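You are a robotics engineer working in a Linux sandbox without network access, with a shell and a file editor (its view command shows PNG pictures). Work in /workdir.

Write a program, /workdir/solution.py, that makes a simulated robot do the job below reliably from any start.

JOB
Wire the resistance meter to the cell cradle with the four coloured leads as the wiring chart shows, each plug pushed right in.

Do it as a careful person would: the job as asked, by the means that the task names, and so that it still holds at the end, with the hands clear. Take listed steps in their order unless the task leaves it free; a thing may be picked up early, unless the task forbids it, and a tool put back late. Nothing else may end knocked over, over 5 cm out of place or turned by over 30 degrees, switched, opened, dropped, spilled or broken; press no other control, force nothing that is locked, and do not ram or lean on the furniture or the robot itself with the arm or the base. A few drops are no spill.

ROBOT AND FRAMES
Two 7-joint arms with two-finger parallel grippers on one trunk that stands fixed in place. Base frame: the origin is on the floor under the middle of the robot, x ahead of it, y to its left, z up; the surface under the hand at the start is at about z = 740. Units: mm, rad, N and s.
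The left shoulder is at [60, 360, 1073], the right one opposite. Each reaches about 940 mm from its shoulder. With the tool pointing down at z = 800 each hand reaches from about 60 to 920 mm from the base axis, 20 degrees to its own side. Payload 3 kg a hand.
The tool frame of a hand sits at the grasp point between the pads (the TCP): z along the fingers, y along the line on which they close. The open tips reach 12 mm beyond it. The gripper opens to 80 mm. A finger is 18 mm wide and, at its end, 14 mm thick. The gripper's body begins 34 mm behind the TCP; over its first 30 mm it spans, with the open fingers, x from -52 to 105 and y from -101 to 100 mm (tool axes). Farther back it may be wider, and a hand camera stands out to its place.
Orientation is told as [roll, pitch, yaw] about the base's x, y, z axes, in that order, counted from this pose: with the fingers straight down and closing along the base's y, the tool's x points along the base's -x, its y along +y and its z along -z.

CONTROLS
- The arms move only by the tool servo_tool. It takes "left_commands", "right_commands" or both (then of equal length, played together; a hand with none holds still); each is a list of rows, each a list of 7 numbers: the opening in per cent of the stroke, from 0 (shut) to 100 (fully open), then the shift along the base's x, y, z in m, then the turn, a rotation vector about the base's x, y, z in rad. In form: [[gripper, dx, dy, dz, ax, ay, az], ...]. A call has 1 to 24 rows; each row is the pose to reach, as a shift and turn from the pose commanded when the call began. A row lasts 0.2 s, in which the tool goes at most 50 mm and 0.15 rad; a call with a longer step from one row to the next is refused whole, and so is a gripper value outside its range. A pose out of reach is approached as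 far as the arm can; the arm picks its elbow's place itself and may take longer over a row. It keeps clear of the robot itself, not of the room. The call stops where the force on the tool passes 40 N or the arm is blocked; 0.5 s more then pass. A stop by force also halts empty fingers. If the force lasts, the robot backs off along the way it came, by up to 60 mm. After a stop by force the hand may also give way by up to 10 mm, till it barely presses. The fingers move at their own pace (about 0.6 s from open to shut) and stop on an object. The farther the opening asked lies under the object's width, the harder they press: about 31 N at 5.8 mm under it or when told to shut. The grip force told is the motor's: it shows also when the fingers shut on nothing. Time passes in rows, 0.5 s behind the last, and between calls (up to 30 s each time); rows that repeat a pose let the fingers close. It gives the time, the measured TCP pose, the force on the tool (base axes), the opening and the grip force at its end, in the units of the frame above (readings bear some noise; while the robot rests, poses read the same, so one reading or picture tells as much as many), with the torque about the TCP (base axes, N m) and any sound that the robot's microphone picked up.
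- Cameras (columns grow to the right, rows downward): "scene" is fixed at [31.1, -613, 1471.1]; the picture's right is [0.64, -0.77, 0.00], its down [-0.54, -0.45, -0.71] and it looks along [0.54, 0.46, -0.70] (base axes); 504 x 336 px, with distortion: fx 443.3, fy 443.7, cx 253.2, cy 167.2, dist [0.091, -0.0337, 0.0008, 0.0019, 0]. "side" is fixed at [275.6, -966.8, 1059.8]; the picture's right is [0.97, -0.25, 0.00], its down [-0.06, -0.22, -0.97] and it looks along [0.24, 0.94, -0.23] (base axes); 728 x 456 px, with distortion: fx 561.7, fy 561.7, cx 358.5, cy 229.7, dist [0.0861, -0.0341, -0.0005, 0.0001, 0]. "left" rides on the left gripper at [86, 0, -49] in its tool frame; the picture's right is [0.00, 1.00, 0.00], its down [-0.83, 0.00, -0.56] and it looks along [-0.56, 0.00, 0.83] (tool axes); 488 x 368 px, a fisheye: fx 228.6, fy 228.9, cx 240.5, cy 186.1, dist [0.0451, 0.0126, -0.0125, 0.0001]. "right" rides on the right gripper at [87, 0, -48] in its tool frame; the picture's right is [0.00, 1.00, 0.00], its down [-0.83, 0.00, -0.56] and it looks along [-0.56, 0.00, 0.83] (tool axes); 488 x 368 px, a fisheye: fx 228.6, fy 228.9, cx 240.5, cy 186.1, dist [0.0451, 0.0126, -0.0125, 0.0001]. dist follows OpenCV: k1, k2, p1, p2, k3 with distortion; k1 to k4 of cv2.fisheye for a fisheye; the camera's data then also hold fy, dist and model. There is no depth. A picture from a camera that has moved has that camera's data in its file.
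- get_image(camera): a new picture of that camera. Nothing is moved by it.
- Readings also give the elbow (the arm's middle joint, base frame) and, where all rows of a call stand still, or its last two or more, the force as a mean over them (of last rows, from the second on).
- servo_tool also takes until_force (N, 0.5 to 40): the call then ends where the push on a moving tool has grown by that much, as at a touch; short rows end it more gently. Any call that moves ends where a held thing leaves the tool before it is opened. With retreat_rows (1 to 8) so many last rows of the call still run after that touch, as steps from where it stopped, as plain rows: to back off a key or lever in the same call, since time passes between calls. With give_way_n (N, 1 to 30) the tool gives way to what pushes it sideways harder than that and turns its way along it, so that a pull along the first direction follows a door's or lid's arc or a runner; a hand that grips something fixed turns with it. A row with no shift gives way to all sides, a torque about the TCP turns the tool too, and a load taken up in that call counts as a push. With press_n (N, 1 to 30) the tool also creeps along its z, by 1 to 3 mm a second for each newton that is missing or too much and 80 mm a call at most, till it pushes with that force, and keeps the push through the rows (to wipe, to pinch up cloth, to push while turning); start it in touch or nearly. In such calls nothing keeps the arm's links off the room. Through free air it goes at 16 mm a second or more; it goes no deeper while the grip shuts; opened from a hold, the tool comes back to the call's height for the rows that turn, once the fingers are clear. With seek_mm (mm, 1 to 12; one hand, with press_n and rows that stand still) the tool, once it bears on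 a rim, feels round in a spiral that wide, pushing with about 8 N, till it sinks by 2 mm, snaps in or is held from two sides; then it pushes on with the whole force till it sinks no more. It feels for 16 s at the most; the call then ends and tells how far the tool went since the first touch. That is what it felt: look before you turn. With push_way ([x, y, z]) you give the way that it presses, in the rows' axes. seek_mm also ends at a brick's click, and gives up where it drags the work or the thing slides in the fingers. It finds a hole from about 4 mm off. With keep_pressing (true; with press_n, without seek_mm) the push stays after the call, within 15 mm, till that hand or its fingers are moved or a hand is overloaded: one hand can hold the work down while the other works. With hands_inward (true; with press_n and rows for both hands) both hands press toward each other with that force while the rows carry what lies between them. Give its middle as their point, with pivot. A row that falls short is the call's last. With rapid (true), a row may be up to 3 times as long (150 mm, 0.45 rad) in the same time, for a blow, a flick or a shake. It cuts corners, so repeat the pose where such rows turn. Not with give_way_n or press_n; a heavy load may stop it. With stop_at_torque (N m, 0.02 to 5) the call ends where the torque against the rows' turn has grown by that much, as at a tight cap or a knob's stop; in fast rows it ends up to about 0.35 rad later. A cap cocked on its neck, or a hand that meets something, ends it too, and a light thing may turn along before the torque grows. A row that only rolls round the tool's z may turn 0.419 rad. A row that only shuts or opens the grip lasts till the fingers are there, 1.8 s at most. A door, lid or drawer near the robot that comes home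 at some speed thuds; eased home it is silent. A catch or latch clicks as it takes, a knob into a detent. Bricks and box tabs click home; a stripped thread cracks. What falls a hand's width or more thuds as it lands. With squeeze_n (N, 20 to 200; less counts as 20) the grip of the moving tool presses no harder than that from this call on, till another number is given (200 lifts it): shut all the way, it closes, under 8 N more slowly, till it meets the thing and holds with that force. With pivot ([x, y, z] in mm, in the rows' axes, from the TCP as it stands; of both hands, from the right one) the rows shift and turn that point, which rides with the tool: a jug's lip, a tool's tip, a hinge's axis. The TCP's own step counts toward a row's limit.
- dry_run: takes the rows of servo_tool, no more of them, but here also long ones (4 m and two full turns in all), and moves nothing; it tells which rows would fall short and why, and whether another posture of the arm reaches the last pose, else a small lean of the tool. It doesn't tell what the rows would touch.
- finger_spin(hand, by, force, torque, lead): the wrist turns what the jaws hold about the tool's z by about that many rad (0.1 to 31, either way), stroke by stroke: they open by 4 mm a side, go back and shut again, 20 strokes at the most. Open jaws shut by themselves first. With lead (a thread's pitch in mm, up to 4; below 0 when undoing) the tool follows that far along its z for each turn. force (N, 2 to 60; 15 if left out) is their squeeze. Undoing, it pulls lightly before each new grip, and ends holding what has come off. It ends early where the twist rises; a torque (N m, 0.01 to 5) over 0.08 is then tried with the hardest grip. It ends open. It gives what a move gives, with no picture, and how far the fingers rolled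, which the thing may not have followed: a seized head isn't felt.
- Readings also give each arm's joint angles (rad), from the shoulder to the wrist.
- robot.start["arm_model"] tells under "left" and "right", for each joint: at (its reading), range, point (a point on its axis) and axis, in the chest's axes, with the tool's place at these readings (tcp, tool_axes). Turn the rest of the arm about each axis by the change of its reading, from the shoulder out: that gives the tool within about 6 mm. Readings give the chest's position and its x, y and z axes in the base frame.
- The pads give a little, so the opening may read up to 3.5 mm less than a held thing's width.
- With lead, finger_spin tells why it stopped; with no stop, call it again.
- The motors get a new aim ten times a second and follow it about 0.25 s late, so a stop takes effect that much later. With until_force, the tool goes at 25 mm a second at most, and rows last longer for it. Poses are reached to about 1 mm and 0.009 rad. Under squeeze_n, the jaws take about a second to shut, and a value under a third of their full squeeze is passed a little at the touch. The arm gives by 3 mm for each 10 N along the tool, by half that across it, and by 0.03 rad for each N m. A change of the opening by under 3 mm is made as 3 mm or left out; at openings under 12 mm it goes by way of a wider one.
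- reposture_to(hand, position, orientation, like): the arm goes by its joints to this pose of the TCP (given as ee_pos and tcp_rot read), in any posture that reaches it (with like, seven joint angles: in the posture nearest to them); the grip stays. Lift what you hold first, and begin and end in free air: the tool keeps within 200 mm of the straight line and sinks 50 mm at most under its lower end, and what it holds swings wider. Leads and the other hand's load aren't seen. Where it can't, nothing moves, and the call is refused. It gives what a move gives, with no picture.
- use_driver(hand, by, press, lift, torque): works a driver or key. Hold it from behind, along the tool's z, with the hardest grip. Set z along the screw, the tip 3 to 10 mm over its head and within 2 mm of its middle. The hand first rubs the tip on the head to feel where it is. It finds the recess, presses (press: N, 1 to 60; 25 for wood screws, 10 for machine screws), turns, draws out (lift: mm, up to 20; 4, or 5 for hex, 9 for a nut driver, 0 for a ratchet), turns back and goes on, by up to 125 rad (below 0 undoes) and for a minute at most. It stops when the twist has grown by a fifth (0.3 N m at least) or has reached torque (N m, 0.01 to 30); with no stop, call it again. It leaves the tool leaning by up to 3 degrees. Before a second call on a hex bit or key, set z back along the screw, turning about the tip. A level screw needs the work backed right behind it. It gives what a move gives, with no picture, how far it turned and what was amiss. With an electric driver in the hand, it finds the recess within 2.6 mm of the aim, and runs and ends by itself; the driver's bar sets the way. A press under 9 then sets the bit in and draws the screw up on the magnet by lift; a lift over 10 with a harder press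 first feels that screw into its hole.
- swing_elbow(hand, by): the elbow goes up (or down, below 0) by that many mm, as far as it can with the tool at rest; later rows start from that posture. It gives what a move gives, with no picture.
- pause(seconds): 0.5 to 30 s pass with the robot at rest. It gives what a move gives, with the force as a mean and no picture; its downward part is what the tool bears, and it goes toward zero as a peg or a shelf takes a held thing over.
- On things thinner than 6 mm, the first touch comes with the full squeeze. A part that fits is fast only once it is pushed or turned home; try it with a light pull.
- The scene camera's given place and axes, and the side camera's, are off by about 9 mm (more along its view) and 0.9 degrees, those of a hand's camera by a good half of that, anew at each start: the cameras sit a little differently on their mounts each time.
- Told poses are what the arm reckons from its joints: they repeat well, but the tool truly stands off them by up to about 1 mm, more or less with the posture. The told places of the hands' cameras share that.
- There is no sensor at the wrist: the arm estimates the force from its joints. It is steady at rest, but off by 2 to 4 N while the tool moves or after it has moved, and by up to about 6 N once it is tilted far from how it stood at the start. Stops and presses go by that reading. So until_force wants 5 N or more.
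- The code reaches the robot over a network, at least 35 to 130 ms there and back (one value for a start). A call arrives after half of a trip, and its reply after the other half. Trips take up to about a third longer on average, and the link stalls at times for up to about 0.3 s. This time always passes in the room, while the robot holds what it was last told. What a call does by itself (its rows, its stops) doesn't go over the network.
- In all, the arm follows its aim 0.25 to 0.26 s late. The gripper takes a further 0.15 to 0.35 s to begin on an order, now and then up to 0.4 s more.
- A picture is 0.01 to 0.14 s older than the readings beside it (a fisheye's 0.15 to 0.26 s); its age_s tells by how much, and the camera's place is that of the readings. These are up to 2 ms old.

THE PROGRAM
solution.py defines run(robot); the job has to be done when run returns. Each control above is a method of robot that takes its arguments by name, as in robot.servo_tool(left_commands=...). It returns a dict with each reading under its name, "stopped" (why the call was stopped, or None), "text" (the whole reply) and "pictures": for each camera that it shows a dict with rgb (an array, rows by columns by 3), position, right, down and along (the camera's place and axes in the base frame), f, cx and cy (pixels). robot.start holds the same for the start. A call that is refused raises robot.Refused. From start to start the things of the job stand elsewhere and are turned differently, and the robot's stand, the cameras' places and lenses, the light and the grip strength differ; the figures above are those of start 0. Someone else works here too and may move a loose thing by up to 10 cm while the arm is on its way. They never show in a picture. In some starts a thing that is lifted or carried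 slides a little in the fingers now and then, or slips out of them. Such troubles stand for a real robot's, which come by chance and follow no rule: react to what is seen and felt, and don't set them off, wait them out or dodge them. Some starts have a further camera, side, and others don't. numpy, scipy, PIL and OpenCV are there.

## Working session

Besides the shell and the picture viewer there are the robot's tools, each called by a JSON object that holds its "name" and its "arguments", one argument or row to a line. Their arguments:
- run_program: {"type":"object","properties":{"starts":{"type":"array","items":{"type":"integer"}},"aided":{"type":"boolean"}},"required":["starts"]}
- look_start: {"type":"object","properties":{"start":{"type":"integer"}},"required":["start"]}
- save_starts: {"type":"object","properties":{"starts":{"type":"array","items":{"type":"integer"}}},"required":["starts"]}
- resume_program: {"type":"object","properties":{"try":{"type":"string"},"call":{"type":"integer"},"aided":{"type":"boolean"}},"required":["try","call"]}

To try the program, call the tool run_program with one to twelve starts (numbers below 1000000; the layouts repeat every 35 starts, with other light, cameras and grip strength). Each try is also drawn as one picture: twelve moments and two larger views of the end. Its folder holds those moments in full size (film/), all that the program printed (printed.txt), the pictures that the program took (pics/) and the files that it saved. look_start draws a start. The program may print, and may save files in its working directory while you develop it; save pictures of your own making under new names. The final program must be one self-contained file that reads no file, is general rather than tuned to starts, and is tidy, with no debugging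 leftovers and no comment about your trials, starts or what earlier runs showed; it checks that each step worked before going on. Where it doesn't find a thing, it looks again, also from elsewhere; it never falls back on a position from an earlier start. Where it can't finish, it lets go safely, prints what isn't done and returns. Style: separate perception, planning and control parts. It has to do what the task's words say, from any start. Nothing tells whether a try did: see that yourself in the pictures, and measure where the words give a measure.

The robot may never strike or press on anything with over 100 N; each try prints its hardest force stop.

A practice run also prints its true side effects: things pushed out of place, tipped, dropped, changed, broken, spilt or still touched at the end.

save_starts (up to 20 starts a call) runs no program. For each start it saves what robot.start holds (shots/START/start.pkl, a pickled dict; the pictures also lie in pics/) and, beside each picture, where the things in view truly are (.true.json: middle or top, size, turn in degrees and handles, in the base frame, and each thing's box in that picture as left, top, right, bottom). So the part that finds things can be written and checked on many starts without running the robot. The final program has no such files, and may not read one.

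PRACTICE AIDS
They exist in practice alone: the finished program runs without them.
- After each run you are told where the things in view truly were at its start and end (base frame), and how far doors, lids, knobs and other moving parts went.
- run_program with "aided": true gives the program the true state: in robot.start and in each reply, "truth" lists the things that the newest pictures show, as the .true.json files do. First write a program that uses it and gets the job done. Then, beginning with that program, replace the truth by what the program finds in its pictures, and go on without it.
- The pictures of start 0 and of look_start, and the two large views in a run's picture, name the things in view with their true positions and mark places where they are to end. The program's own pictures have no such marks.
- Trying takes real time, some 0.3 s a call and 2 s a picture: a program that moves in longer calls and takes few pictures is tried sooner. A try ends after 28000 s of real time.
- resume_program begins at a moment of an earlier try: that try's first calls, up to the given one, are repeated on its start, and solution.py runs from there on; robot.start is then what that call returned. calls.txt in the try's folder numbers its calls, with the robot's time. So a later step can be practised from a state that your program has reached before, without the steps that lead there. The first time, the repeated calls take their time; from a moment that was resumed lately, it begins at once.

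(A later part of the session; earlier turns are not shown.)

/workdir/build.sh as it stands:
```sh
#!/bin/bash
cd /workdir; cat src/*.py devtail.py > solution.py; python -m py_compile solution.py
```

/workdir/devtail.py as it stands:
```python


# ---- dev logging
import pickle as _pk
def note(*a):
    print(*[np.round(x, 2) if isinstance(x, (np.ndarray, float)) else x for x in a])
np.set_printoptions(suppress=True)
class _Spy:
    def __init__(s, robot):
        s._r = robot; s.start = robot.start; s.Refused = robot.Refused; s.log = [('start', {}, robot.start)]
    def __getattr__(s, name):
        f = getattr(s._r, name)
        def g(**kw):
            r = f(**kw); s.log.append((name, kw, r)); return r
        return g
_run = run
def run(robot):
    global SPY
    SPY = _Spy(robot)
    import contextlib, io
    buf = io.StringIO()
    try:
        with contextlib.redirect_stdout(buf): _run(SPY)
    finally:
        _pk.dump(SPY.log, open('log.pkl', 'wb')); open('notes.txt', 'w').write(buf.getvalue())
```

```bash
cd /workdir && cat src/f_arm.py
```

```text
# ======================================================================= control

class Setback(Exception):
    """A step didn't work; the job looks afresh and goes on. The penalty speaks against the same hold."""
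    penalty = 2.5


class Crowded(Setback):
    """A close look shows no room for the hand."""
    penalty = 8.0


class Stopped(Setback):
    """A move met resistance, or what was held left the fingers."""


class Arm:
    """One arm with its gripper and its camera."""

    def __init__(self, rig, hand):
        self.rig, self.hand = rig, hand
        self.yaw = 0.0
        self.grip = min(100.0, 100.0 * self.opening / STROKE)
        self.told_mount = self.mount = View(rig.start_pictures[hand], self.pose, self.opening).told_mount()

    def reading(self, name):
        return self.rig.readings[f"{self.hand}_{name}"]

    @property
    def pose(self):
        roll, pitch, yaw = self.reading("tcp_rot")
        return Pose(self.reading("ee_pos"), [roll, pitch, self.yaw + wrap(yaw - self.yaw)])

    @property
    def opening(self):
        return float(self.reading("grip_width"))

    def holds(self, hold):
        """Whether the shut fingers have the plug's body, or the cord, between them."""
        least, most = (8.5, 15.0) if hold.plug else (1.0, 7.5)
        return self.grip == 0 and least < self.opening < most

    def look(self):
        picture = self.rig.call("get_image", camera=self.hand)["pictures"][self.hand]
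        return View(picture, self.pose, self.opening).mount(self.mount)

    def play(self, poses, **options):
        """Send a row for each pose, as a shift and a turn from where the tool is."""
        now = self.pose
        rows = [[self.grip, *((pose.p - now.p) / 1000), *Rotation.from_matrix(pose.R @ now.R.T).as_rotvec()]
                for pose in poses]
        reply = self.rig.call("servo_tool", **{f"{self.hand}_commands": np.array(rows).tolist()}, **options)
        yaw = self.reading("tcp_rot")[2]
        self.yaw = min((pose.rpy[2] for pose in [now, *poses]), key=lambda planned: abs(wrap(planned - yaw)))
        return reply

    def follow(self, waypoints, step=40.0, limit=None):
        """Go through the waypoints in straight lines; with a force limit, slowly and only up to that force."""
        poses, last = [], self.pose
        for target in waypoints:
            count = max(np.linalg.norm(target.p - last.p) / step, np.linalg.norm(target.rpy - last.rpy) / 0.13)
            count = int(np.ceil(count + 1e-6))
            poses += [last.toward(target, (i + 1) / count) for i in range(count)]
            last = target
        for part in np.array_split(np.array(poses, object), -(-len(poses) // 22)):
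            reply = self.play([*part, part[-1]], **({"until_force": limit} if limit else {}))
            if reply["stopped"]:
                raise Stopped(f"the {self.hand} arm {reply['stopped']}")
            if np.linalg.norm(self.pose.p - part[-1].p) > 8 or np.abs(self.pose.rpy - part[-1].rpy).max() > 0.08:
                raise Setback(f"the {self.hand} arm fell short")

    def travel(self, target):
        """Go to a pose by way of a height at which the hand clears everything on the bench."""
        now = self.pose
        way = [now.at_height(max(now.p[2], TRAVEL_Z)), target.at_height(max(target.p[2], TRAVEL_Z)), target]
        self.follow([pose for pose, last in zip(way, [now] + way)
                     if pose is target or np.abs(np.r_[pose.p - last.p, pose.rpy - last.rpy]).max() > 0.1])

    def settle(self, target):
        """Take out what is left of the way to a pose that is all but reached."""
        for _ in range(3):
            if np.linalg.norm(self.pose.p - target.p) < 0.7 and np.abs(self.pose.rpy - target.rpy).max() < 0.012:
                return
            self.follow([target])

    def shift(self, by, step=20.0, **options):
        """Move by an amount, wherever a push or a touch has left the tool."""
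        count = int(np.clip(np.ceil(np.linalg.norm(by) / step), 1, 22))
        return self.play([self.pose.shifted(by * min(i + 1, count) / count) for i in range(count + 1)], **options)

    def creep(self, by, limit):
        """Shift the tool slowly till the force has grown by the limit."""
        self.shift(by, 4.0, until_force=limit)

    def seek(self, way, force, radius):
        """Push along a way and feel round for a hole; tell how far the tool sank after the first touch."""
        reply = self.play([self.pose] * 3, press_n=force, seek_mm=radius, push_way=way.tolist())
        note("   seek:", [l[-25:] for l in reply["text"].split("\n") if "first touch" in l], str(reply["stopped"])[28:110] if "sank and bears" not in str(reply["stopped"]) else "")
        went = reply.get(f"the {self.hand} tool went since the first touch")
        return float(np.dot(went, way)) if went is not None and "sank" in str(reply["stopped"]) else 0.0

    def press(self, way, force, poses):
        """Push along a way while going through some poses."""
        self.play(poses, press_n=force, push_way=way.tolist())

    def set_opening(self, opening):
        """The fingers will go there during the next move."""
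        self.grip = 100.0 * opening / STROKE

    def open_to(self, opening):
        self.set_opening(opening)
        self.play([self.pose] * 2)


class Rig:
    """The robot with its newest readings and a count of the snaps that it has heard."""

    def __init__(self, robot):
        self.robot, self.readings = robot, dict(robot.start)
        self.start_pictures = robot.start["pictures"]
        self.snaps = 0
        self.arms = {hand: Arm(self, hand) for hand in HANDS}

    def call(self, control, **arguments):
        try:
            reply = getattr(self.robot, control)(**arguments)
        except self.robot.Refused as refusal:
            raise Setback(f"{control} was refused: {refusal}") from refusal
        self.readings.update(reply)
        self.snaps += "snap" in str(reply.get("heard"))
        if reply.get("heard"): note(" heard", reply["heard"])
        return reply
```

```bash
cd /workdir && cat src/g_job.py
```

```text
# ======================================================================= the job

CARRY_LIMIT = 12.0
STEEPEST_LEAN = 0.58
MOST_STEPS = 36


class Job:
    """The right arm does the wiring; the left one only fetches leads that lie out of its reach."""

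    def __init__(self, robot):
        self.rig = Rig(robot)
        self.right, self.left = self.rig.arms["right"], self.rig.arms["left"]
        self.work = None
        self.held = None

    # ------------------------------------------------------------------- looking round

    def find_boxes(self):
        """Find both rows of sockets from afar; return them with the picture that shows them."""
        views = [View(picture) for name, picture in self.rig.start_pictures.items() if name not in HANDS]
        for arm in self.rig.arms.values():
            view = View(self.rig.start_pictures[arm.hand], arm.pose, arm.opening)
            arm.mount, _ = fit_mount(arm.told_mount, [(view, find_pad_edges(view))], [], {})
            views.append(view.mount(arm.mount))
        self.left.travel(PARKED["left"])
        for lookout, back, lean in ((None, 75.0, 0.3), (-300.0, 55.0, 0.15), (-150.0, 100.0, 0.4), (-450.0, 75.0, 0.3)):
            if lookout is not None:
                self.right.travel(leaning([520.0, lookout, 1030.0], 0.0, 0.15))
                views.append(self.right.look())
            cradle = find_cradle_roughly(views)
            if cradle is None:
                continue
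            self.right.travel(leaning(cradle.middle + [-back, BOXES_APART / 2, 126.0], 0.0, lean))
            view = self.right.look()
            meter = Box("meter", cradle.middle + BOXES_APART * cradle.left, cradle.yaw)
            boxes = {box.name: find_socket_row(view, box, (60, 60)) for box in (cradle, meter)}
            if all(boxes.values()):
                return boxes, view
        raise Setback("the sockets of the meter and the cradle weren't found")

    def measure_boxes(self, boxes, first_view):
        """Look at the sockets from close by, and fit their places together with the camera's mount."""
        arm, views = self.right, [first_view]
        stands = ((40.0, 880.0, 0.0), (45.0, 820.0, 0.3))
        for name, order in (("meter", stands), ("cradle", stands[::-1])):
            for back, z, lean in order:
                box = boxes[name]
                arm.follow([leaning(box.middle - back * box.inward, box.yaw, lean).at_height(z)])
                views.append(arm.look())
        pads = [(view, find_pad_edges(view)) for view in views]
        for _ in range(2):
            sockets = [(view, name, index, uv) for view in views for name, box in boxes.items()
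                       for index, uv in find_socket_pixels(view, box)
                       if np.linalg.norm(view.p - box.socket(index)) < 280]
            arm.mount, boxes = fit_mount(arm.told_mount, pads, sockets, boxes)
            for view in views:
                view.mount(arm.mount)
        return boxes

    def find_wiring(self):
        for x, y, z, lean in ((-55, 128, 1060, 0.6), (-30, 128, 1000, 0.8), (-80, 60, 1040, 0.7), (-80, 190, 1080, 0.55)):
            self.right.travel(leaning(self.work.place(x, y, z), 0.0, lean))
            wiring = read_chart(self.right.look(), self.work.boxes)
            if wiring:
                return wiring
        raise Setback("the wiring chart couldn't be read")

    def survey(self, aside=0.0):
        """Map the bench from three stands over it."""
        arm, work = self.right, self.work
        arm.set_opening(STROKE)
        views = []
        for y in sorted((-80.0, 125.0, 330.0), reverse=bool(arm.pose.p[1] > work.place(0, 125)[1])):
            arm.travel(leaning(work.place(-125.0 - abs(aside), y + aside, 962.0), 0.0, -0.15))
            views.append(BenchView(arm.look(), work.boxes))
        work.bench = map_bench(views, work.seated_plugs())

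    def inspect(self, name):
        """Look at the plugs in a box; strike off those that aren't there, and return those that stand out."""
        box, work = self.work.boxes[name], self.work
        self.right.set_opening(STROKE)
        self.right.travel(leaning(box.middle - 40.0 * box.inward, box.yaw, 0.0).at_height(880.0))
        seen = BenchView(self.right.look(), work.boxes)
        out = {colour: standing_out(seen.view, seen.tints, work.seated_plug(colour, name))
               for colour in COLOURS if (colour, name) in work.filled}
        note("inspect", name, {c: o if o is None else round(o, 1) for c, o in out.items()})
        work.filled -= {(colour, name) for colour in out if out[colour] is None}
        return {(colour, name): gap for colour, gap in out.items() if gap is not None and gap > 1.8}

    def look_closely(self, arm, grasp):
        """The grasp planned anew by a picture from just above it."""
        seen, work = BenchView(arm.look(), self.work.boxes), self.work
        bench = replace(map_bench([seen], work.seated_plugs()), bulky=work.bench.bulky)
        hold = find_again(seen, bench, grasp.hold)
        if hold is None:
            raise Setback(f"the {grasp.hold.colour} lead isn't where it was seen")
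        better = plan_grasp(replace(work, bench=bench, failures=[], slack=0.5), hold, [grasp.style])
        note("pick", hold.colour, hold.point, hold.heading, "c", better and float(better.cost), better and better.pose.rpy[2], "moved")
        if better is None or better.cost > grasp.cost + 4.0:
            raise Crowded(f"there is no room for the hand at the {hold.colour} lead")
        return replace(better, run=grasp.run)

    # ------------------------------------------------------------------- handling a lead

    def pick(self, grasp):
        arm = self.rig.arms[grasp.style.hand]
        arm.set_opening(50.0)
        arm.travel(grasp.pose.at_height(TRAVEL_Z))
        grasp = self.look_closely(arm, grasp)
        arm.set_opening(grasp.opening)
        arm.follow([grasp.pose.shifted(50 * UP), grasp.pose.shifted(16 * UP)], step=25.0)
        arm.settle(grasp.pose.shifted(16 * UP))
        arm.creep(grasp.pose.p - arm.pose.p, 10.0)
        if arm.pose.p[2] - grasp.pose.p[2] > 1.5: note(" down True", arm.pose.p - grasp.pose.p)
        if arm.pose.p[2] - grasp.pose.p[2] > 4.5:
            raise Setback("something is under the fingers")
        arm.open_to(0.0)
        note(" width", arm.opening)
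        if not arm.holds(grasp.hold):
            raise Setback(f"the {grasp.hold.colour} lead wasn't caught")
        self.held = replace(grasp, pose=arm.pose)
        self.carry([arm.pose.at_height(TRAVEL_Z)])

    def carry(self, waypoints):
        """Move with the lead in hand, and stop as soon as a cord pulls."""
        arm = self.rig.arms[self.held.style.hand]
        arm.follow(waypoints, step=30.0, limit=CARRY_LIMIT)
        if not arm.holds(self.held.hold):
            raise Setback(f"the {self.held.hold.colour} lead has slipped out")

    def lay_down(self, pose):
        arm = self.rig.arms[self.held.style.hand]
        self.carry([over_laying(self.held, pose), pose.shifted(15 * UP)])
        arm.creep(-14.0 * UP, 7.0)
        self.let_go(arm, RELEASE_OPENING)

    def let_go(self, arm, opening):
        arm.open_to(opening)
        self.held = None
        arm.shift(28.0 * UP)
        arm.follow([arm.pose.at_height(max(arm.pose.p[2], TRAVEL_Z))])

    # ------------------------------------------------------------------- plugging in

    def plugging_pose(self, name, back):
        """The pose that holds the plug level, its tip so far before its socket."""
        box, held = self.work.boxes[name], self.held
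        tip = held.pose.to_tool(held.hold.plug.along(PIN_TIP)) * [1, 0, 1]
        pose = leaning(np.zeros(3), box.yaw, -held.pose.rpy[1])
        return pose.shifted(self.work.socket(held.hold.colour, name) - back * box.inward - pose.to_base(tip))

    def plug_in(self, name):
        arm, box, colour = self.right, self.work.boxes[name], self.held.hold.colour
        self.carry([self.plugging_pose(name, 50.0).at_height(TRAVEL_Z)])
        snaps, at_face = self.rig.snaps, self.plugging_pose(name, 0.0)
        try:
            self.carry([self.plugging_pose(name, 20.0).shifted(25 * UP), self.plugging_pose(name, 6.0)])
            arm.settle(self.plugging_pose(name, 4.0))
            sunk = arm.seek(box.inward, 13.0, 7.0)
            depth = float((arm.pose.p - at_face.p) @ box.inward)
            note(" seek", arm.pose.p - at_face.p)
            if self.rig.snaps == snaps and sunk < 5.0 and depth < 9.0:
                depth += self.tilt_in(name, nose_up=arm.pose.p[2] < at_face.p[2] - 1.0)
        except Setback:
            arm.shift(-30.0 * box.inward, 10.0)
            arm.shift((TRAVEL_Z - arm.pose.p[2]) * UP)
            raise
        self.work.filled.add((colour, name))
        arm.open_to(20.0)
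        self.held = None
        if self.rig.snaps > snaps:
            self.press_home(colour, name, 0.0)
        elif not self.press_home(colour, name, max(PIN_TIP - BODY_FRONT - depth, 5.0)):
            self.inspect(name)

    def tilt_in(self, name, nose_up):
        """Work in a plug that sits askew in the fingers, by tilting it about its tip; tell how much it gained."""
        arm, box, colour = self.right, self.work.boxes[name], self.held.hold.colour
        mouth = self.work.socket(colour, name) + 2.0 * box.inward
        tip, lean = arm.pose.to_tool(mouth), -arm.pose.rpy[1]
        for tilt in [lean - 0.12] * int(nose_up) + list(np.linspace(lean, STEEPEST_LEAN, 4)[1:]):
            pose = leaning(np.zeros(3), box.yaw, tilt)
            pose = pose.shifted(mouth - pose.to_base(tip))
            arm.press(box.inward, 13.0, [arm.pose.toward(pose, min(row / 6, 1.0)) for row in range(9)])
            gain = float((arm.pose.to_base(tip) - mouth) @ box.inward)
            note(" tilt", round(tilt, 2), round(gain, 1))
            if gain > 3.0:
                return gain
        raise Setback(f"the {colour} pin didn't find its socket")

    def press_home(self, colour, name, out):
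        """Shut the fingers round the boot of a plug that stands out so far, push, and work it up and down.

        Tell whether it was heard to snap in.
        """
        arm, box, snaps = self.right, self.work.boxes[name], self.rig.snaps
        pose = leaning(np.zeros(3), box.yaw, plugging_lean(self.work, colour, name))
        shoulder = self.work.seated_plug(colour, name).along(BODY_REAR - out - 2.5)
        pose = pose.shifted(shoulder - pose.to_base([-FINGER_HALF_WIDTH, 0, 6.0]))
        arm.set_opening(20.0)
        if arm.pose.p[2] > pose.p[2] + 20.0:
            arm.travel(pose.at_height(TRAVEL_Z))
            arm.follow([pose], limit=CARRY_LIMIT)
        else:
            arm.follow([pose], step=10.0)
        arm.settle(pose)
        arm.open_to(0.0)
        note(" boot", arm.opening)
        if arm.opening < 1.0:
            self.work.filled.discard((colour, name))
            raise Setback(f"the {colour} plug isn't in its socket")
        sweep = (0, 0, 1, 2, 3, 4, 5, 4, 3, 2, 1, 0, -1, -2, -1, 0) if out else (0, 0, 0, 1, 2, 1, 0, 0)
        for force in (28.0, 30.0) if out else (20.0,):
            arm.press(box.inward, force, [arm.pose.shifted(rise * UP) for rise in sweep])
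            note(" pressed", arm.pose.p - pose.p)
            if self.rig.snaps > snaps:
                break
        arm.open_to(20.0)
        arm.shift(28.0 * UP - 8.0 * box.inward)
        arm.follow([arm.pose.at_height(TRAVEL_Z)])
        return self.rig.snaps > snaps

    # ------------------------------------------------------------------- the course of the job

    def take_step(self, step):
        by_left = step.grasp.style.hand == "left"
        if by_left:
            self.right.travel(PARKED["right"])
        self.pick(step.grasp)
        self.work.handled[step.grasp.hold.colour] += 1
        if step.box:
            self.plug_in(step.box)
        else:
            self.lay_down(step.laying)
        if by_left:
            self.left.travel(PARKED["left"])

    def recover(self, snagged):
        """Lay down what is held, where it was taken if a cord pulled, and bring both hands clear."""
        held = self.held
        if held:
            better = held.hold.plug and not snagged and plan_laying(self.work, held, held.hold.plug)
            for pose in filter(None, (better, held.pose)):
                if self.held and self.rig.arms[held.style.hand].holds(held.hold):
                    with suppress(Setback):
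                        self.lay_down(pose)
        for arm in self.rig.arms.values():
            with suppress(Setback):
                if self.held and self.held.style.hand == arm.hand and arm.holds(self.held.hold):
                    arm.creep((self.held.pose.p[2] + 10.0 - arm.pose.p[2]) * UP, 7.0)
                if arm.grip == 0 or arm.pose.p[2] < TRAVEL_Z - 5:
                    self.let_go(arm, 20.0)
        self.held = None
        if np.linalg.norm(self.left.pose.p - PARKED["left"].p) > 20:
            with suppress(Setback):
                self.left.travel(PARKED["left"])

    def wire_next(self):
        """Plan and take one step; where none shows, look from elsewhere. Tell whether there was one."""
        for aside in (0.0, -35.0, 35.0):
            self.survey(aside)
            step = plan_step(self.work)
            if step:
                break
        else:
            return False
        g = step.grasp
        note("STEP", len(SPY.log), g.hold.colour, g.style.hand, "plug" if g.hold.plug else "cord", round(float(g.cost), 1), g.pose.rpy[1:], step.box, "" if step.laying is None else f"run {g.run:.0f} {step.laying.p[:2].round()} {step.laying.rpy[2]:.2f}")
        try:
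            self.take_step(step)
        except Setback as setback:
            self.work.failures.append((step.grasp, setback.penalty))
            raise
        return True

    def wire(self):
        """Work till every plug is seen at home or nothing more can be done; return the plugs that stand out."""
        work, standing, presses = self.work, {}, 0
        for _ in range(MOST_STEPS):
            try:
                if len(work.filled) < 2 * len(COLOURS):
                    if not self.wire_next():
                        break
                    continue
                standing = {**self.inspect("cradle"), **self.inspect("meter")}
                if len(work.filled) == 2 * len(COLOURS) and (not standing or presses >= 2):
                    break
                presses += bool(standing)
                for (colour, name), out in standing.items():
                    self.press_home(colour, name, out)
            except Setback as setback:
                print(f"Setback: {setback}")
                self.recover(snagged=isinstance(setback, Stopped))
        return standing

    def run(self):
        try:
            self.work = Work(self.measure_boxes(*self.find_boxes()))
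            note("boxes", *[np.r_[b.middle, b.yaw] for b in self.work.boxes.values()])
            SPY.log.append(("work", {}, {"boxes": {n: (b.middle, b.yaw) for n, b in self.work.boxes.items()}, "mount": {h: a.mount for h, a in self.rig.arms.items()}}))
            self.work.wiring = self.find_wiring()
        except Setback as setback:
            print(f"Not done: no lead is plugged in, as {setback}.")
            return
        standing = self.wire()
        with suppress(Setback):
            self.right.travel(leaning(self.work.place(-200.0, -150.0, 1020.0), 0.0, 0.0))
        for colour, name in itertools.product(COLOURS, self.work.boxes):
            if (colour, name) not in self.work.filled:
                print(f"Not done: the {colour} lead isn't plugged into the {name}.")
            elif (colour, name) in standing:
                print(f"Not done: the {colour} plug in the {name} doesn't look pushed right in.")


def run(robot):
    Job(robot).run()
```

```bash
cd /workdir && cat src/d_plan.py
```

```text
# ======================================================================= planning

TRAVEL_Z = BENCH_Z + 112.0
PARKED = {"right": leaning([420.0, -480.0, 1050.0], 0.0, 0.0), "left": leaning([400.0, 400.0, 1080.0], 0.0, 0.0)}


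def block_points(x, y, z, step=8.0):
    """Points on the faces of a block."""
    axes = [np.linspace(low, high, int(np.ceil((high - low) / step)) + 1) for low, high in (x, y, z)]
    points = np.stack(np.meshgrid(*axes, indexing="ij"), -1).reshape(-1, 3)
    return points[((points == [x[0], y[0], z[0]]) | (points == [x[1], y[1], z[1]])).any(1)]


HAND_POINTS = np.vstack([block_points(*block) for block in HAND_BLOCKS])


def finger_points(opening):
    inner, width = opening / 2, (-FINGER_HALF_WIDTH, FINGER_HALF_WIDTH)
    points = np.vstack([block_points(width, (inner, inner + FINGER_THICK), (-8.0, FINGER_TIP), 6.0),
                        block_points(width, (inner, inner + 2 * FINGER_THICK), (-34.0, -12.0))])
    return np.vstack([points, points * [1, -1, 1]])


def reach_left(hand, pose):
    """By how much the arm could stretch further at this pose."""
    fingers = pose.R[:, 2]
    to_shoulder = SHOULDERS[hand] - (pose.p - WRIST_BEHIND_TCP * fingers)
    axial = to_shoulder @ fingers
    return ARM_SPAN - np.hypot(axial, np.linalg.norm(to_shoulder - axial * fingers) - WRIST_OFFSET)


def wrist_yaw(hand, p, heading):
    """The heading as a yaw that the wrist can turn to at p, or None."""
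    bearing, mirror = heading_of(p - SHOULDERS[hand]), 1.0 if hand == "right" else -1.0
    turn = wrap(mirror * (heading - bearing) - 0.78) + 0.78
    return bearing + mirror * turn if -1.9 < turn < 3.4 else None


@dataclass
class Work:
    """The state of the job: the boxes, the chart's wiring, the sockets filled and the bench as last seen."""
    boxes: dict
    wiring: dict = None
    filled: set = field(default_factory=set)
    bench: Bench = None
    handled: Counter = field(default_factory=Counter)
    failures: list = field(default_factory=list)
    slack: float = 3.0

    def socket(self, colour, name):
        return self.boxes[name].socket(self.wiring[colour][name])

    def seated_plug(self, colour, name):
        box = self.boxes[name]
        return Plug(colour, self.socket(colour, name) - BODY_FRONT * box.inward, box.yaw)

    def seated_plugs(self):
        return [self.seated_plug(*end) for end in sorted(self.filled)]

    def empty_boxes(self, colour):
        return [name for name in sorted(self.boxes) if (colour, name) not in self.filled]

    def box_for(self, plug):
        """The name of the box that a loose plug is meant for."""
        return min(self.empty_boxes(plug.colour), key=lambda name: self.boxes[name].distance(plug.middle))

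    def far_socket(self, plug):
        """The socket for the other end of a loose plug's lead."""
        return next(self.socket(plug.colour, name) for name in self.boxes if name != self.box_for(plug))

    def other_end(self, plug):
        """Where the other end of a loose plug's lead is, or else is to go."""
        ends = [other.middle for other in self.bench.plugs[plug.colour] if apart(other.middle, plug.middle) > 12.0]
        return ends[0] if ends else self.far_socket(plug)

    def tether(self, colour):
        """The socket by which a lead is fast, or None."""
        return next((self.socket(colour, name) for name in self.boxes if (colour, name) in self.filled), None)

    def fast_leads(self, colours):
        return [colour for colour in colours if self.tether(colour) is not None]

    def place(self, x, y, z=PLUG_Z):
        """A point given from the middle of the cradle's sockets."""
        return np.r_[self.boxes["cradle"].middle[:2] + [x, y], z]

    def clearance(self, pose, opening):
        """The least distance of the hand from the boxes, the seated plugs, bulky things and the bench."""
        points = pose.to_base(np.vstack([HAND_POINTS, finger_points(opening)]))
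        gaps = [box.distance(points).min() for box in self.boxes.values()]
        gaps += [plug.distance(points, BOOT_END - 10, BODY_FRONT).min() - BODY_RADIUS for plug in self.seated_plugs()]
        gaps.append(np.maximum(self.bench.bulky[self.bench.cells(points)] - 22.0, points[:, 2] - BENCH_Z - 62.0).min())
        gaps.append(points[:len(HAND_POINTS), 2].min() - BENCH_Z - 8.0)
        return min(gaps)


@dataclass
class Style:
    """A manner of taking a lead. One that is `ready` holds a plug so that it can go straight into a socket."""
    hand: str
    turn: float
    lean: float
    cost: float
    ready: bool = False


@dataclass
class Grasp:
    """A hand's pose at a hold, `run` from the plug. It is `hampered` if another loose lead would be caught too."""
    style: Style
    hold: Hold
    pose: Pose
    opening: float
    cost: float
    hampered: bool
    run: float = -GRIP_ON_BODY


@dataclass
class Step:
    """Take a lead, then put its plug into a box or lay it down elsewhere."""
    grasp: Grasp
    box: str = None
    laying: Pose = None


def cheapest(items, cost=lambda item: item.cost):
    return min((item for item in items if item is not None), key=cost, default=None)


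# ----------------------------------------------------------------------- grasps

MOVING_STYLES = (Style("right", 0.0, 0.25, 6.0), Style("right", 0.0, -0.45, 6.0), Style("right", np.pi, 0.0, 7.0),
                 Style("right", np.pi, 0.3, 7.0), Style("right", np.pi, -0.45, 7.0), Style("left", 0.0, 0.1, 8.0),
                 Style("left", 0.0, -0.45, 8.5), Style("left", np.pi, 0.2, 9.0), Style("left", np.pi, -0.45, 9.0))
SKEW_COSTS = {0.0: 0.0, -0.2: 0.6, 0.2: 0.6, -0.4: 1.2, 0.4: 1.2, -0.55: 1.7, 0.55: 1.7, -0.8: 4.5, 0.8: 4.5}
READY_SKEW = 0.6
CATCHING_LOOSE, CATCHING_FAST, HOPELESS = 12.0, 18.0, 32.0


def grip_pose(point, yaw, lean):
    """The pose that holds something at a point just over the bench, with the finger tips just off the bench."""
    z = BENCH_Z + 0.7 + FINGER_TIP * np.cos(lean) + FINGER_HALF_WIDTH * abs(np.sin(lean))
    return leaning(point - (z - point[2]) * np.tan(lean) * level(yaw), yaw, lean).at_height(z)


def plugging_lean(work, colour, name):
    """The least lean with which the right arm gets to a socket with ease."""
    box = work.boxes[name]
    at = work.socket(colour, name) - 16.0 * box.inward + 8.0 * UP
    return next((lean for lean in (0.2, 0.25) if reach_left("right", leaning(at, box.yaw, lean)) > 18), 0.3)


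def ready_styles(work, colour, name):
    return Style("right", 0.0, plugging_lean(work, colour, name), 0.0, True), Style("right", 0.0, 0.3, 0.3, True)


def crowding(work, hold, yaw, opening):
    """For each lead, what it costs that it lies where the fingers come down and shut, or over the plug."""
    def gaps(points):
        offsets = np.abs((points - hold.point) @ np.array([level(yaw), level(yaw + np.pi / 2)]).T)
        return np.linalg.norm(np.maximum(offsets - [FINGER_HALF_WIDTH, opening / 2 + FINGER_THICK], 0), axis=-1)

    along = np.arange(BODY_REAR + 3.0, PIN_TIP, 3.0)
    radii = np.where(along < BODY_FRONT - 2.0, BODY_RADIUS, PIN_RADIUS)
    costs = {}
    for colour in COLOURS:
        points = work.bench.points(colour)
        points = points[np.linalg.norm(points - hold.point, axis=1) < 60.0]
        plugs = work.bench.plugs[colour]
        if colour == hold.colour:
            points = points[np.abs((points - hold.point) @ level(hold.heading + np.pi / 2)) > hold.radius + 5.5]
            plugs = [plug for plug in plugs if not hold.plug or np.linalg.norm(plug.middle - hold.plug.middle) > 12]
        gap = np.sort(np.r_[gaps(points), np.full(6, np.inf)])[5]
        across = hold.plug and np.sum(hold.plug.distance(points, BODY_REAR, PIN_TIP - 8.0) < 11.0) > 5
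        fast = colour != hold.colour and work.tether(colour) is not None
        if any((gaps(plug.along(along)) - radii).min() < 1.0 for plug in plugs):
            costs[colour] = np.inf
        elif across or gap < (7.0 if fast else 1.5):
            costs[colour] = CATCHING_FAST if fast else CATCHING_LOOSE
        else:
            costs[colour] = 0.3 * max((12.0 if fast else 6.0) - gap, 0)
    return costs


def plan_grasp(work, hold, styles, crowded=True):
    """The cheapest grasp at a hold in one of these styles, or None."""
    failed = [(grasp, penalty) for grasp, penalty in work.failures
              if grasp.hold.colour == hold.colour and np.linalg.norm(grasp.hold.point - hold.point) < 15.0]
    best = None
    for style, (skew, price) in itertools.product(styles, SKEW_COSTS.items()):
        cost = style.cost + price + sum(penalty for _, penalty in failed)
        yaw = wrist_yaw(style.hand, hold.point, hold.heading + style.turn + skew)
        if yaw is None or (best and best.cost <= cost) or (style.ready and abs(skew) > READY_SKEW):
            continue
        pose = grip_pose(hold.point, yaw, style.lean)
        opening = 2 * (hold.radius + 4.2 + FINGER_HALF_WIDTH * abs(np.sin(skew))) / np.cos(skew)
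        if min(reach_left(style.hand, pose), reach_left(style.hand, pose.at_height(TRAVEL_Z))) < work.slack - 3.0:
            continue
        gap = work.clearance(pose, opening)
        if gap < work.slack:
            continue
        crowd = crowding(work, hold, yaw, opening) if crowded else {}
        cost += 0.15 * max(9.0 - gap, 0) + sum(crowd.values())
        cost += sum(2.0 for grasp, _ in failed if np.abs(grasp.pose.rpy - pose.rpy).max() < 0.1)
        if cost < (best.cost if best else np.inf):
            hampered = any(price == CATCHING_LOOSE for colour, price in crowd.items() if colour != hold.colour)
            best = Grasp(style, hold, pose, opening, cost, hampered)
    return best


def plan_cord_grasp(work, colour, run):
    """The cheapest grasp on a lead's cord, near a plug if it can be; run(point) tells how far off that is."""
    best, tether = None, work.tether(colour)
    for hold in sorted(work.bench.cord_holds(colour), key=lambda hold: run(hold.point)):
        price = 0.5 + 0.035 * run(hold.point)
        if run(hold.point) > 0.65 * LEAD_LENGTH or (best and best.cost <= price + MOVING_STYLES[0].cost):
            break
        if tether is not None and np.linalg.norm(hold.point - tether) < 120.0:
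            continue
        step = 9.0 * level(hold.heading)
        hold.heading += np.pi * (run(hold.point + step) > run(hold.point - step))
        grasp = plan_grasp(work, hold, MOVING_STYLES)
        best = cheapest([best, grasp and replace(grasp, cost=grasp.cost + price, run=0.95 * run(hold.point))])
    return best


def lies_well(work, plug, socket):
    """Whether a plug will be easy to take after the other end of its lead has gone to a socket."""
    tug = 25.0 + max(np.linalg.norm(plug.middle - socket) - 0.88 * LEAD_LENGTH, 0)
    styles = ready_styles(work, plug.colour, work.box_for(plug))
    grasps = [plan_grasp(work, Hold.on(replace(plug, middle=plug.along(-back))), styles, crowded=False)
              for back in (0.5 * tug, 1.3 * tug)]
    return all(grasp is not None and grasp.cost < 2.5 for grasp in grasps)


# ----------------------------------------------------------------------- steps

DRAGGING_RUN, RELEASE_OPENING = 90.0, 44.0


def rate_places(work, plug, places, axes):
    """What it costs to have a plug lie at these places along these axes, rather than clear and easy to take."""
    bench, others = work.bench, [colour for colour in COLOURS if colour != plug.colour]
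    room = np.minimum(bench.room(others), bench.room(work.fast_leads(others)) - 15.0)
    outline = places[:, None] + np.arange(-25.0, 26, 10)[:, None] * axes[:, None]
    cost = apart(places, plug.middle) + 14.0 * excess(28.0 - room[bench.cells(outline)].min(1))
    for other in itertools.chain(*(bench.plugs[colour] for colour in others)):
        cost += 3.0 * excess(75.0 - apart(places, other.middle))
    cost += 4.0 * excess(200.0 - apart(places, work.other_end(plug)))
    before_boxes = 65.0 + 65.0 * np.where(axes[:, 0] > 0, np.abs(axes[:, 1]), 1.0)
    limits = [places[:, 0] + before_boxes - work.place(0, 0)[0],
              apart(places, np.clip(places, work.place(-255.0, -160.0), work.place(0.0, 400.0))),
              apart(places, SHOULDERS["right"]) - 745.0, apart(places, work.far_socket(plug)) - 0.8 * LEAD_LENGTH]
    return cost + 20.0 * excess(limits).sum(0)


def plan_laying(work, grasp, plug):
    """The pose at which to lay down a grasp for the sake of this plug, or None.

    A plug close to the fingers turns with them; one that is farther off is dragged behind them.
    """
    bench, style, yaw = work.bench, grasp.style, grasp.pose.rpy[2]
    others = [colour for colour in COLOURS if colour != plug.colour]
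    heading, rest = wrap(yaw - style.turn), LEAD_LENGTH - grasp.run
    spots = work.place(0, 0, grasp.hold.point[2]) + grid((-270.0, -60.0), (-175.0, 420.0), 0.0, 6.0).reshape(-1, 3)
    if grasp.run > DRAGGING_RUN:
        axes = unit((plug.middle - spots) * [1, 1, 0] + 1e-6)
        turns = np.clip(wrap(np.arctan2(axes[:, 1], axes[:, 0]) - heading), -0.7, 0.7)
        cost = apart(spots, grasp.hold.point) + 10.0 * excess(grasp.run + 40.0 - apart(spots, plug.middle))
    else:
        spots, turns = np.tile(spots, (3, 1)), np.repeat([0.0, -0.35, -0.7], len(spots)) * np.clip(heading, -2.0, 2.0)
        axes, cost = level(heading + turns), 25.0 * np.abs(turns)
    cost += rate_places(work, plug, spots + grasp.run * axes, axes)
    cost += 3.0 * excess(20.0 - bench.room(others)[bench.cells(spots)])
    cost += 6.0 * excess(45.0 - bench.room(work.fast_leads(others))[bench.cells(spots)])
    cost += 4.0 * excess(0.55 * rest - apart(spots, work.other_end(plug)))
    cost += 4.0 * excess(spots[:, 0] - 90.0 * np.cos(heading + turns) - work.place(-80.0, 0)[0])
    if work.tether(plug.colour) is not None:
        cost += 20.0 * excess(apart(spots, work.tether(plug.colour)) - (rest - 60.0))
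    for index in np.argsort(cost)[:1500:2]:
        pose = grip_pose(spots[index], yaw + turns[index], style.lean)
        turned = wrist_yaw(style.hand, pose.p, pose.rpy[2])
        above = over_laying(grasp, pose)
        if (turned is not None and abs(turned - pose.rpy[2]) < 1.0
                and min(reach_left(style.hand, pose), reach_left(style.hand, above)) > 5.0
                and min(work.clearance(at, RELEASE_OPENING) for at in (pose, pose.toward(above, 0.4))) > 5.0):
            return pose
    return None


def over_laying(grasp, pose):
    """The pose from which to come down for laying, so that a plug that hangs from its cord is trailed out."""
    trail = 0.5 * grasp.run if grasp.run <= DRAGGING_RUN else 0.0
    return pose.shifted(trail * level(pose.rpy[2] - grasp.style.turn)).at_height(TRAVEL_Z)


def plan_move(work, plug):
    """The step that moves a plug to a better place, by its body or by its cord; or None."""
    grasp = plan_grasp(work, Hold.on(plug), MOVING_STYLES)
    if grasp is None or grasp.cost > 8.0:
        grasp = cheapest([grasp, plan_cord_grasp(work, plug.colour, work.bench.runs_from_plug(plug))])
    laying = grasp and plan_laying(work, grasp, plug)
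    return laying and Step(grasp, laying=laying)


def plan_search(work, colour):
    """The step that draws a lead toward the middle of the bench, to bring a plug that doesn't show into view."""
    bench, middle = work.bench, work.place(-170.0, 128.0)
    known = [plug.middle for plug in bench.plugs[colour] + work.seated_plugs() if plug.colour == colour]
    run = bench.runs_from(colour, known[0] if known else middle)
    ends = [hold.point for hold in bench.cord_holds(colour) if run(hold.point) < 1.2 * LEAD_LENGTH]
    grasp = ends and plan_cord_grasp(work, colour, bench.runs_from(colour, max(ends, key=run)))
    if not grasp:
        return None
    return Step(grasp, laying=grasp.pose.shifted(90.0 * unit((middle - grasp.hold.point) * [1, 1, 0] + 1e-6)))


def plan_lead(work, colour):
    """The next step for one lead, or None. Both plugs are made to lie well before the first goes in."""
    plugs, options = work.bench.plugs[colour], []
    for plug in plugs:
        name = work.box_for(plug)
        grasp = plan_grasp(work, Hold.on(plug), ready_styles(work, colour, name))
        tails = [other for other in plugs if other is not plug and work.handled[colour] < 5]
        if grasp:
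            awkward = [tail for tail in tails if not lies_well(work, tail, work.socket(colour, name))]
            options.append((Step(grasp, box=name), 20.0 * len(awkward) + 0.3 * (name == "meter")))
            options += [(plan_move(work, tail), 0.5) for tail in awkward]
        if grasp is None or grasp.cost > 6.0:
            options.append((plan_move(work, plug), 0.0))
    best = cheapest((option for option in options if option[0]), lambda option: option[0].grasp.cost + option[1])
    return best[0] if best else plan_search(work, colour) if len(plugs) < len(work.empty_boxes(colour)) else None


def plan_step(work):
    """Go on with a lead that is begun; else take the one closest to the boxes, which then sweeps no other along.

    A lead waits while another loose one is in its way.
    """
    def urgency(colour):
        plugs = work.bench.plugs[colour]
        stuck = any(plan_grasp(work, Hold.on(plug), MOVING_STYLES, crowded=False) is None for plug in plugs)
        nearness = np.mean([plug.middle[0] for plug in plugs]) + 25.0 * stuck if plugs else 0.0
        return work.tether(colour) is not None, work.handled[colour] > 0, nearness

    waiting = []
    for colour in sorted(filter(work.empty_boxes, COLOURS), key=urgency, reverse=True):
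        step = plan_lead(work, colour)
        if step and not step.grasp.hampered and step.grasp.cost < HOPELESS:
            return step
        waiting.append(step)
    return cheapest(waiting, lambda step: step.grasp.cost)
```

```bash
cd /workdir && ./build.sh && ls runs | tail -20
```

```text
013_start18
013_start2
013_start23
013_start27
013_start31
013_start8
014_start13
014_start18
014_start2
014_start31
014_start33
014_start6
015_start18
016_start11
016_start15
016_start21
016_start4
016_start5
016_start8
017_start21
```

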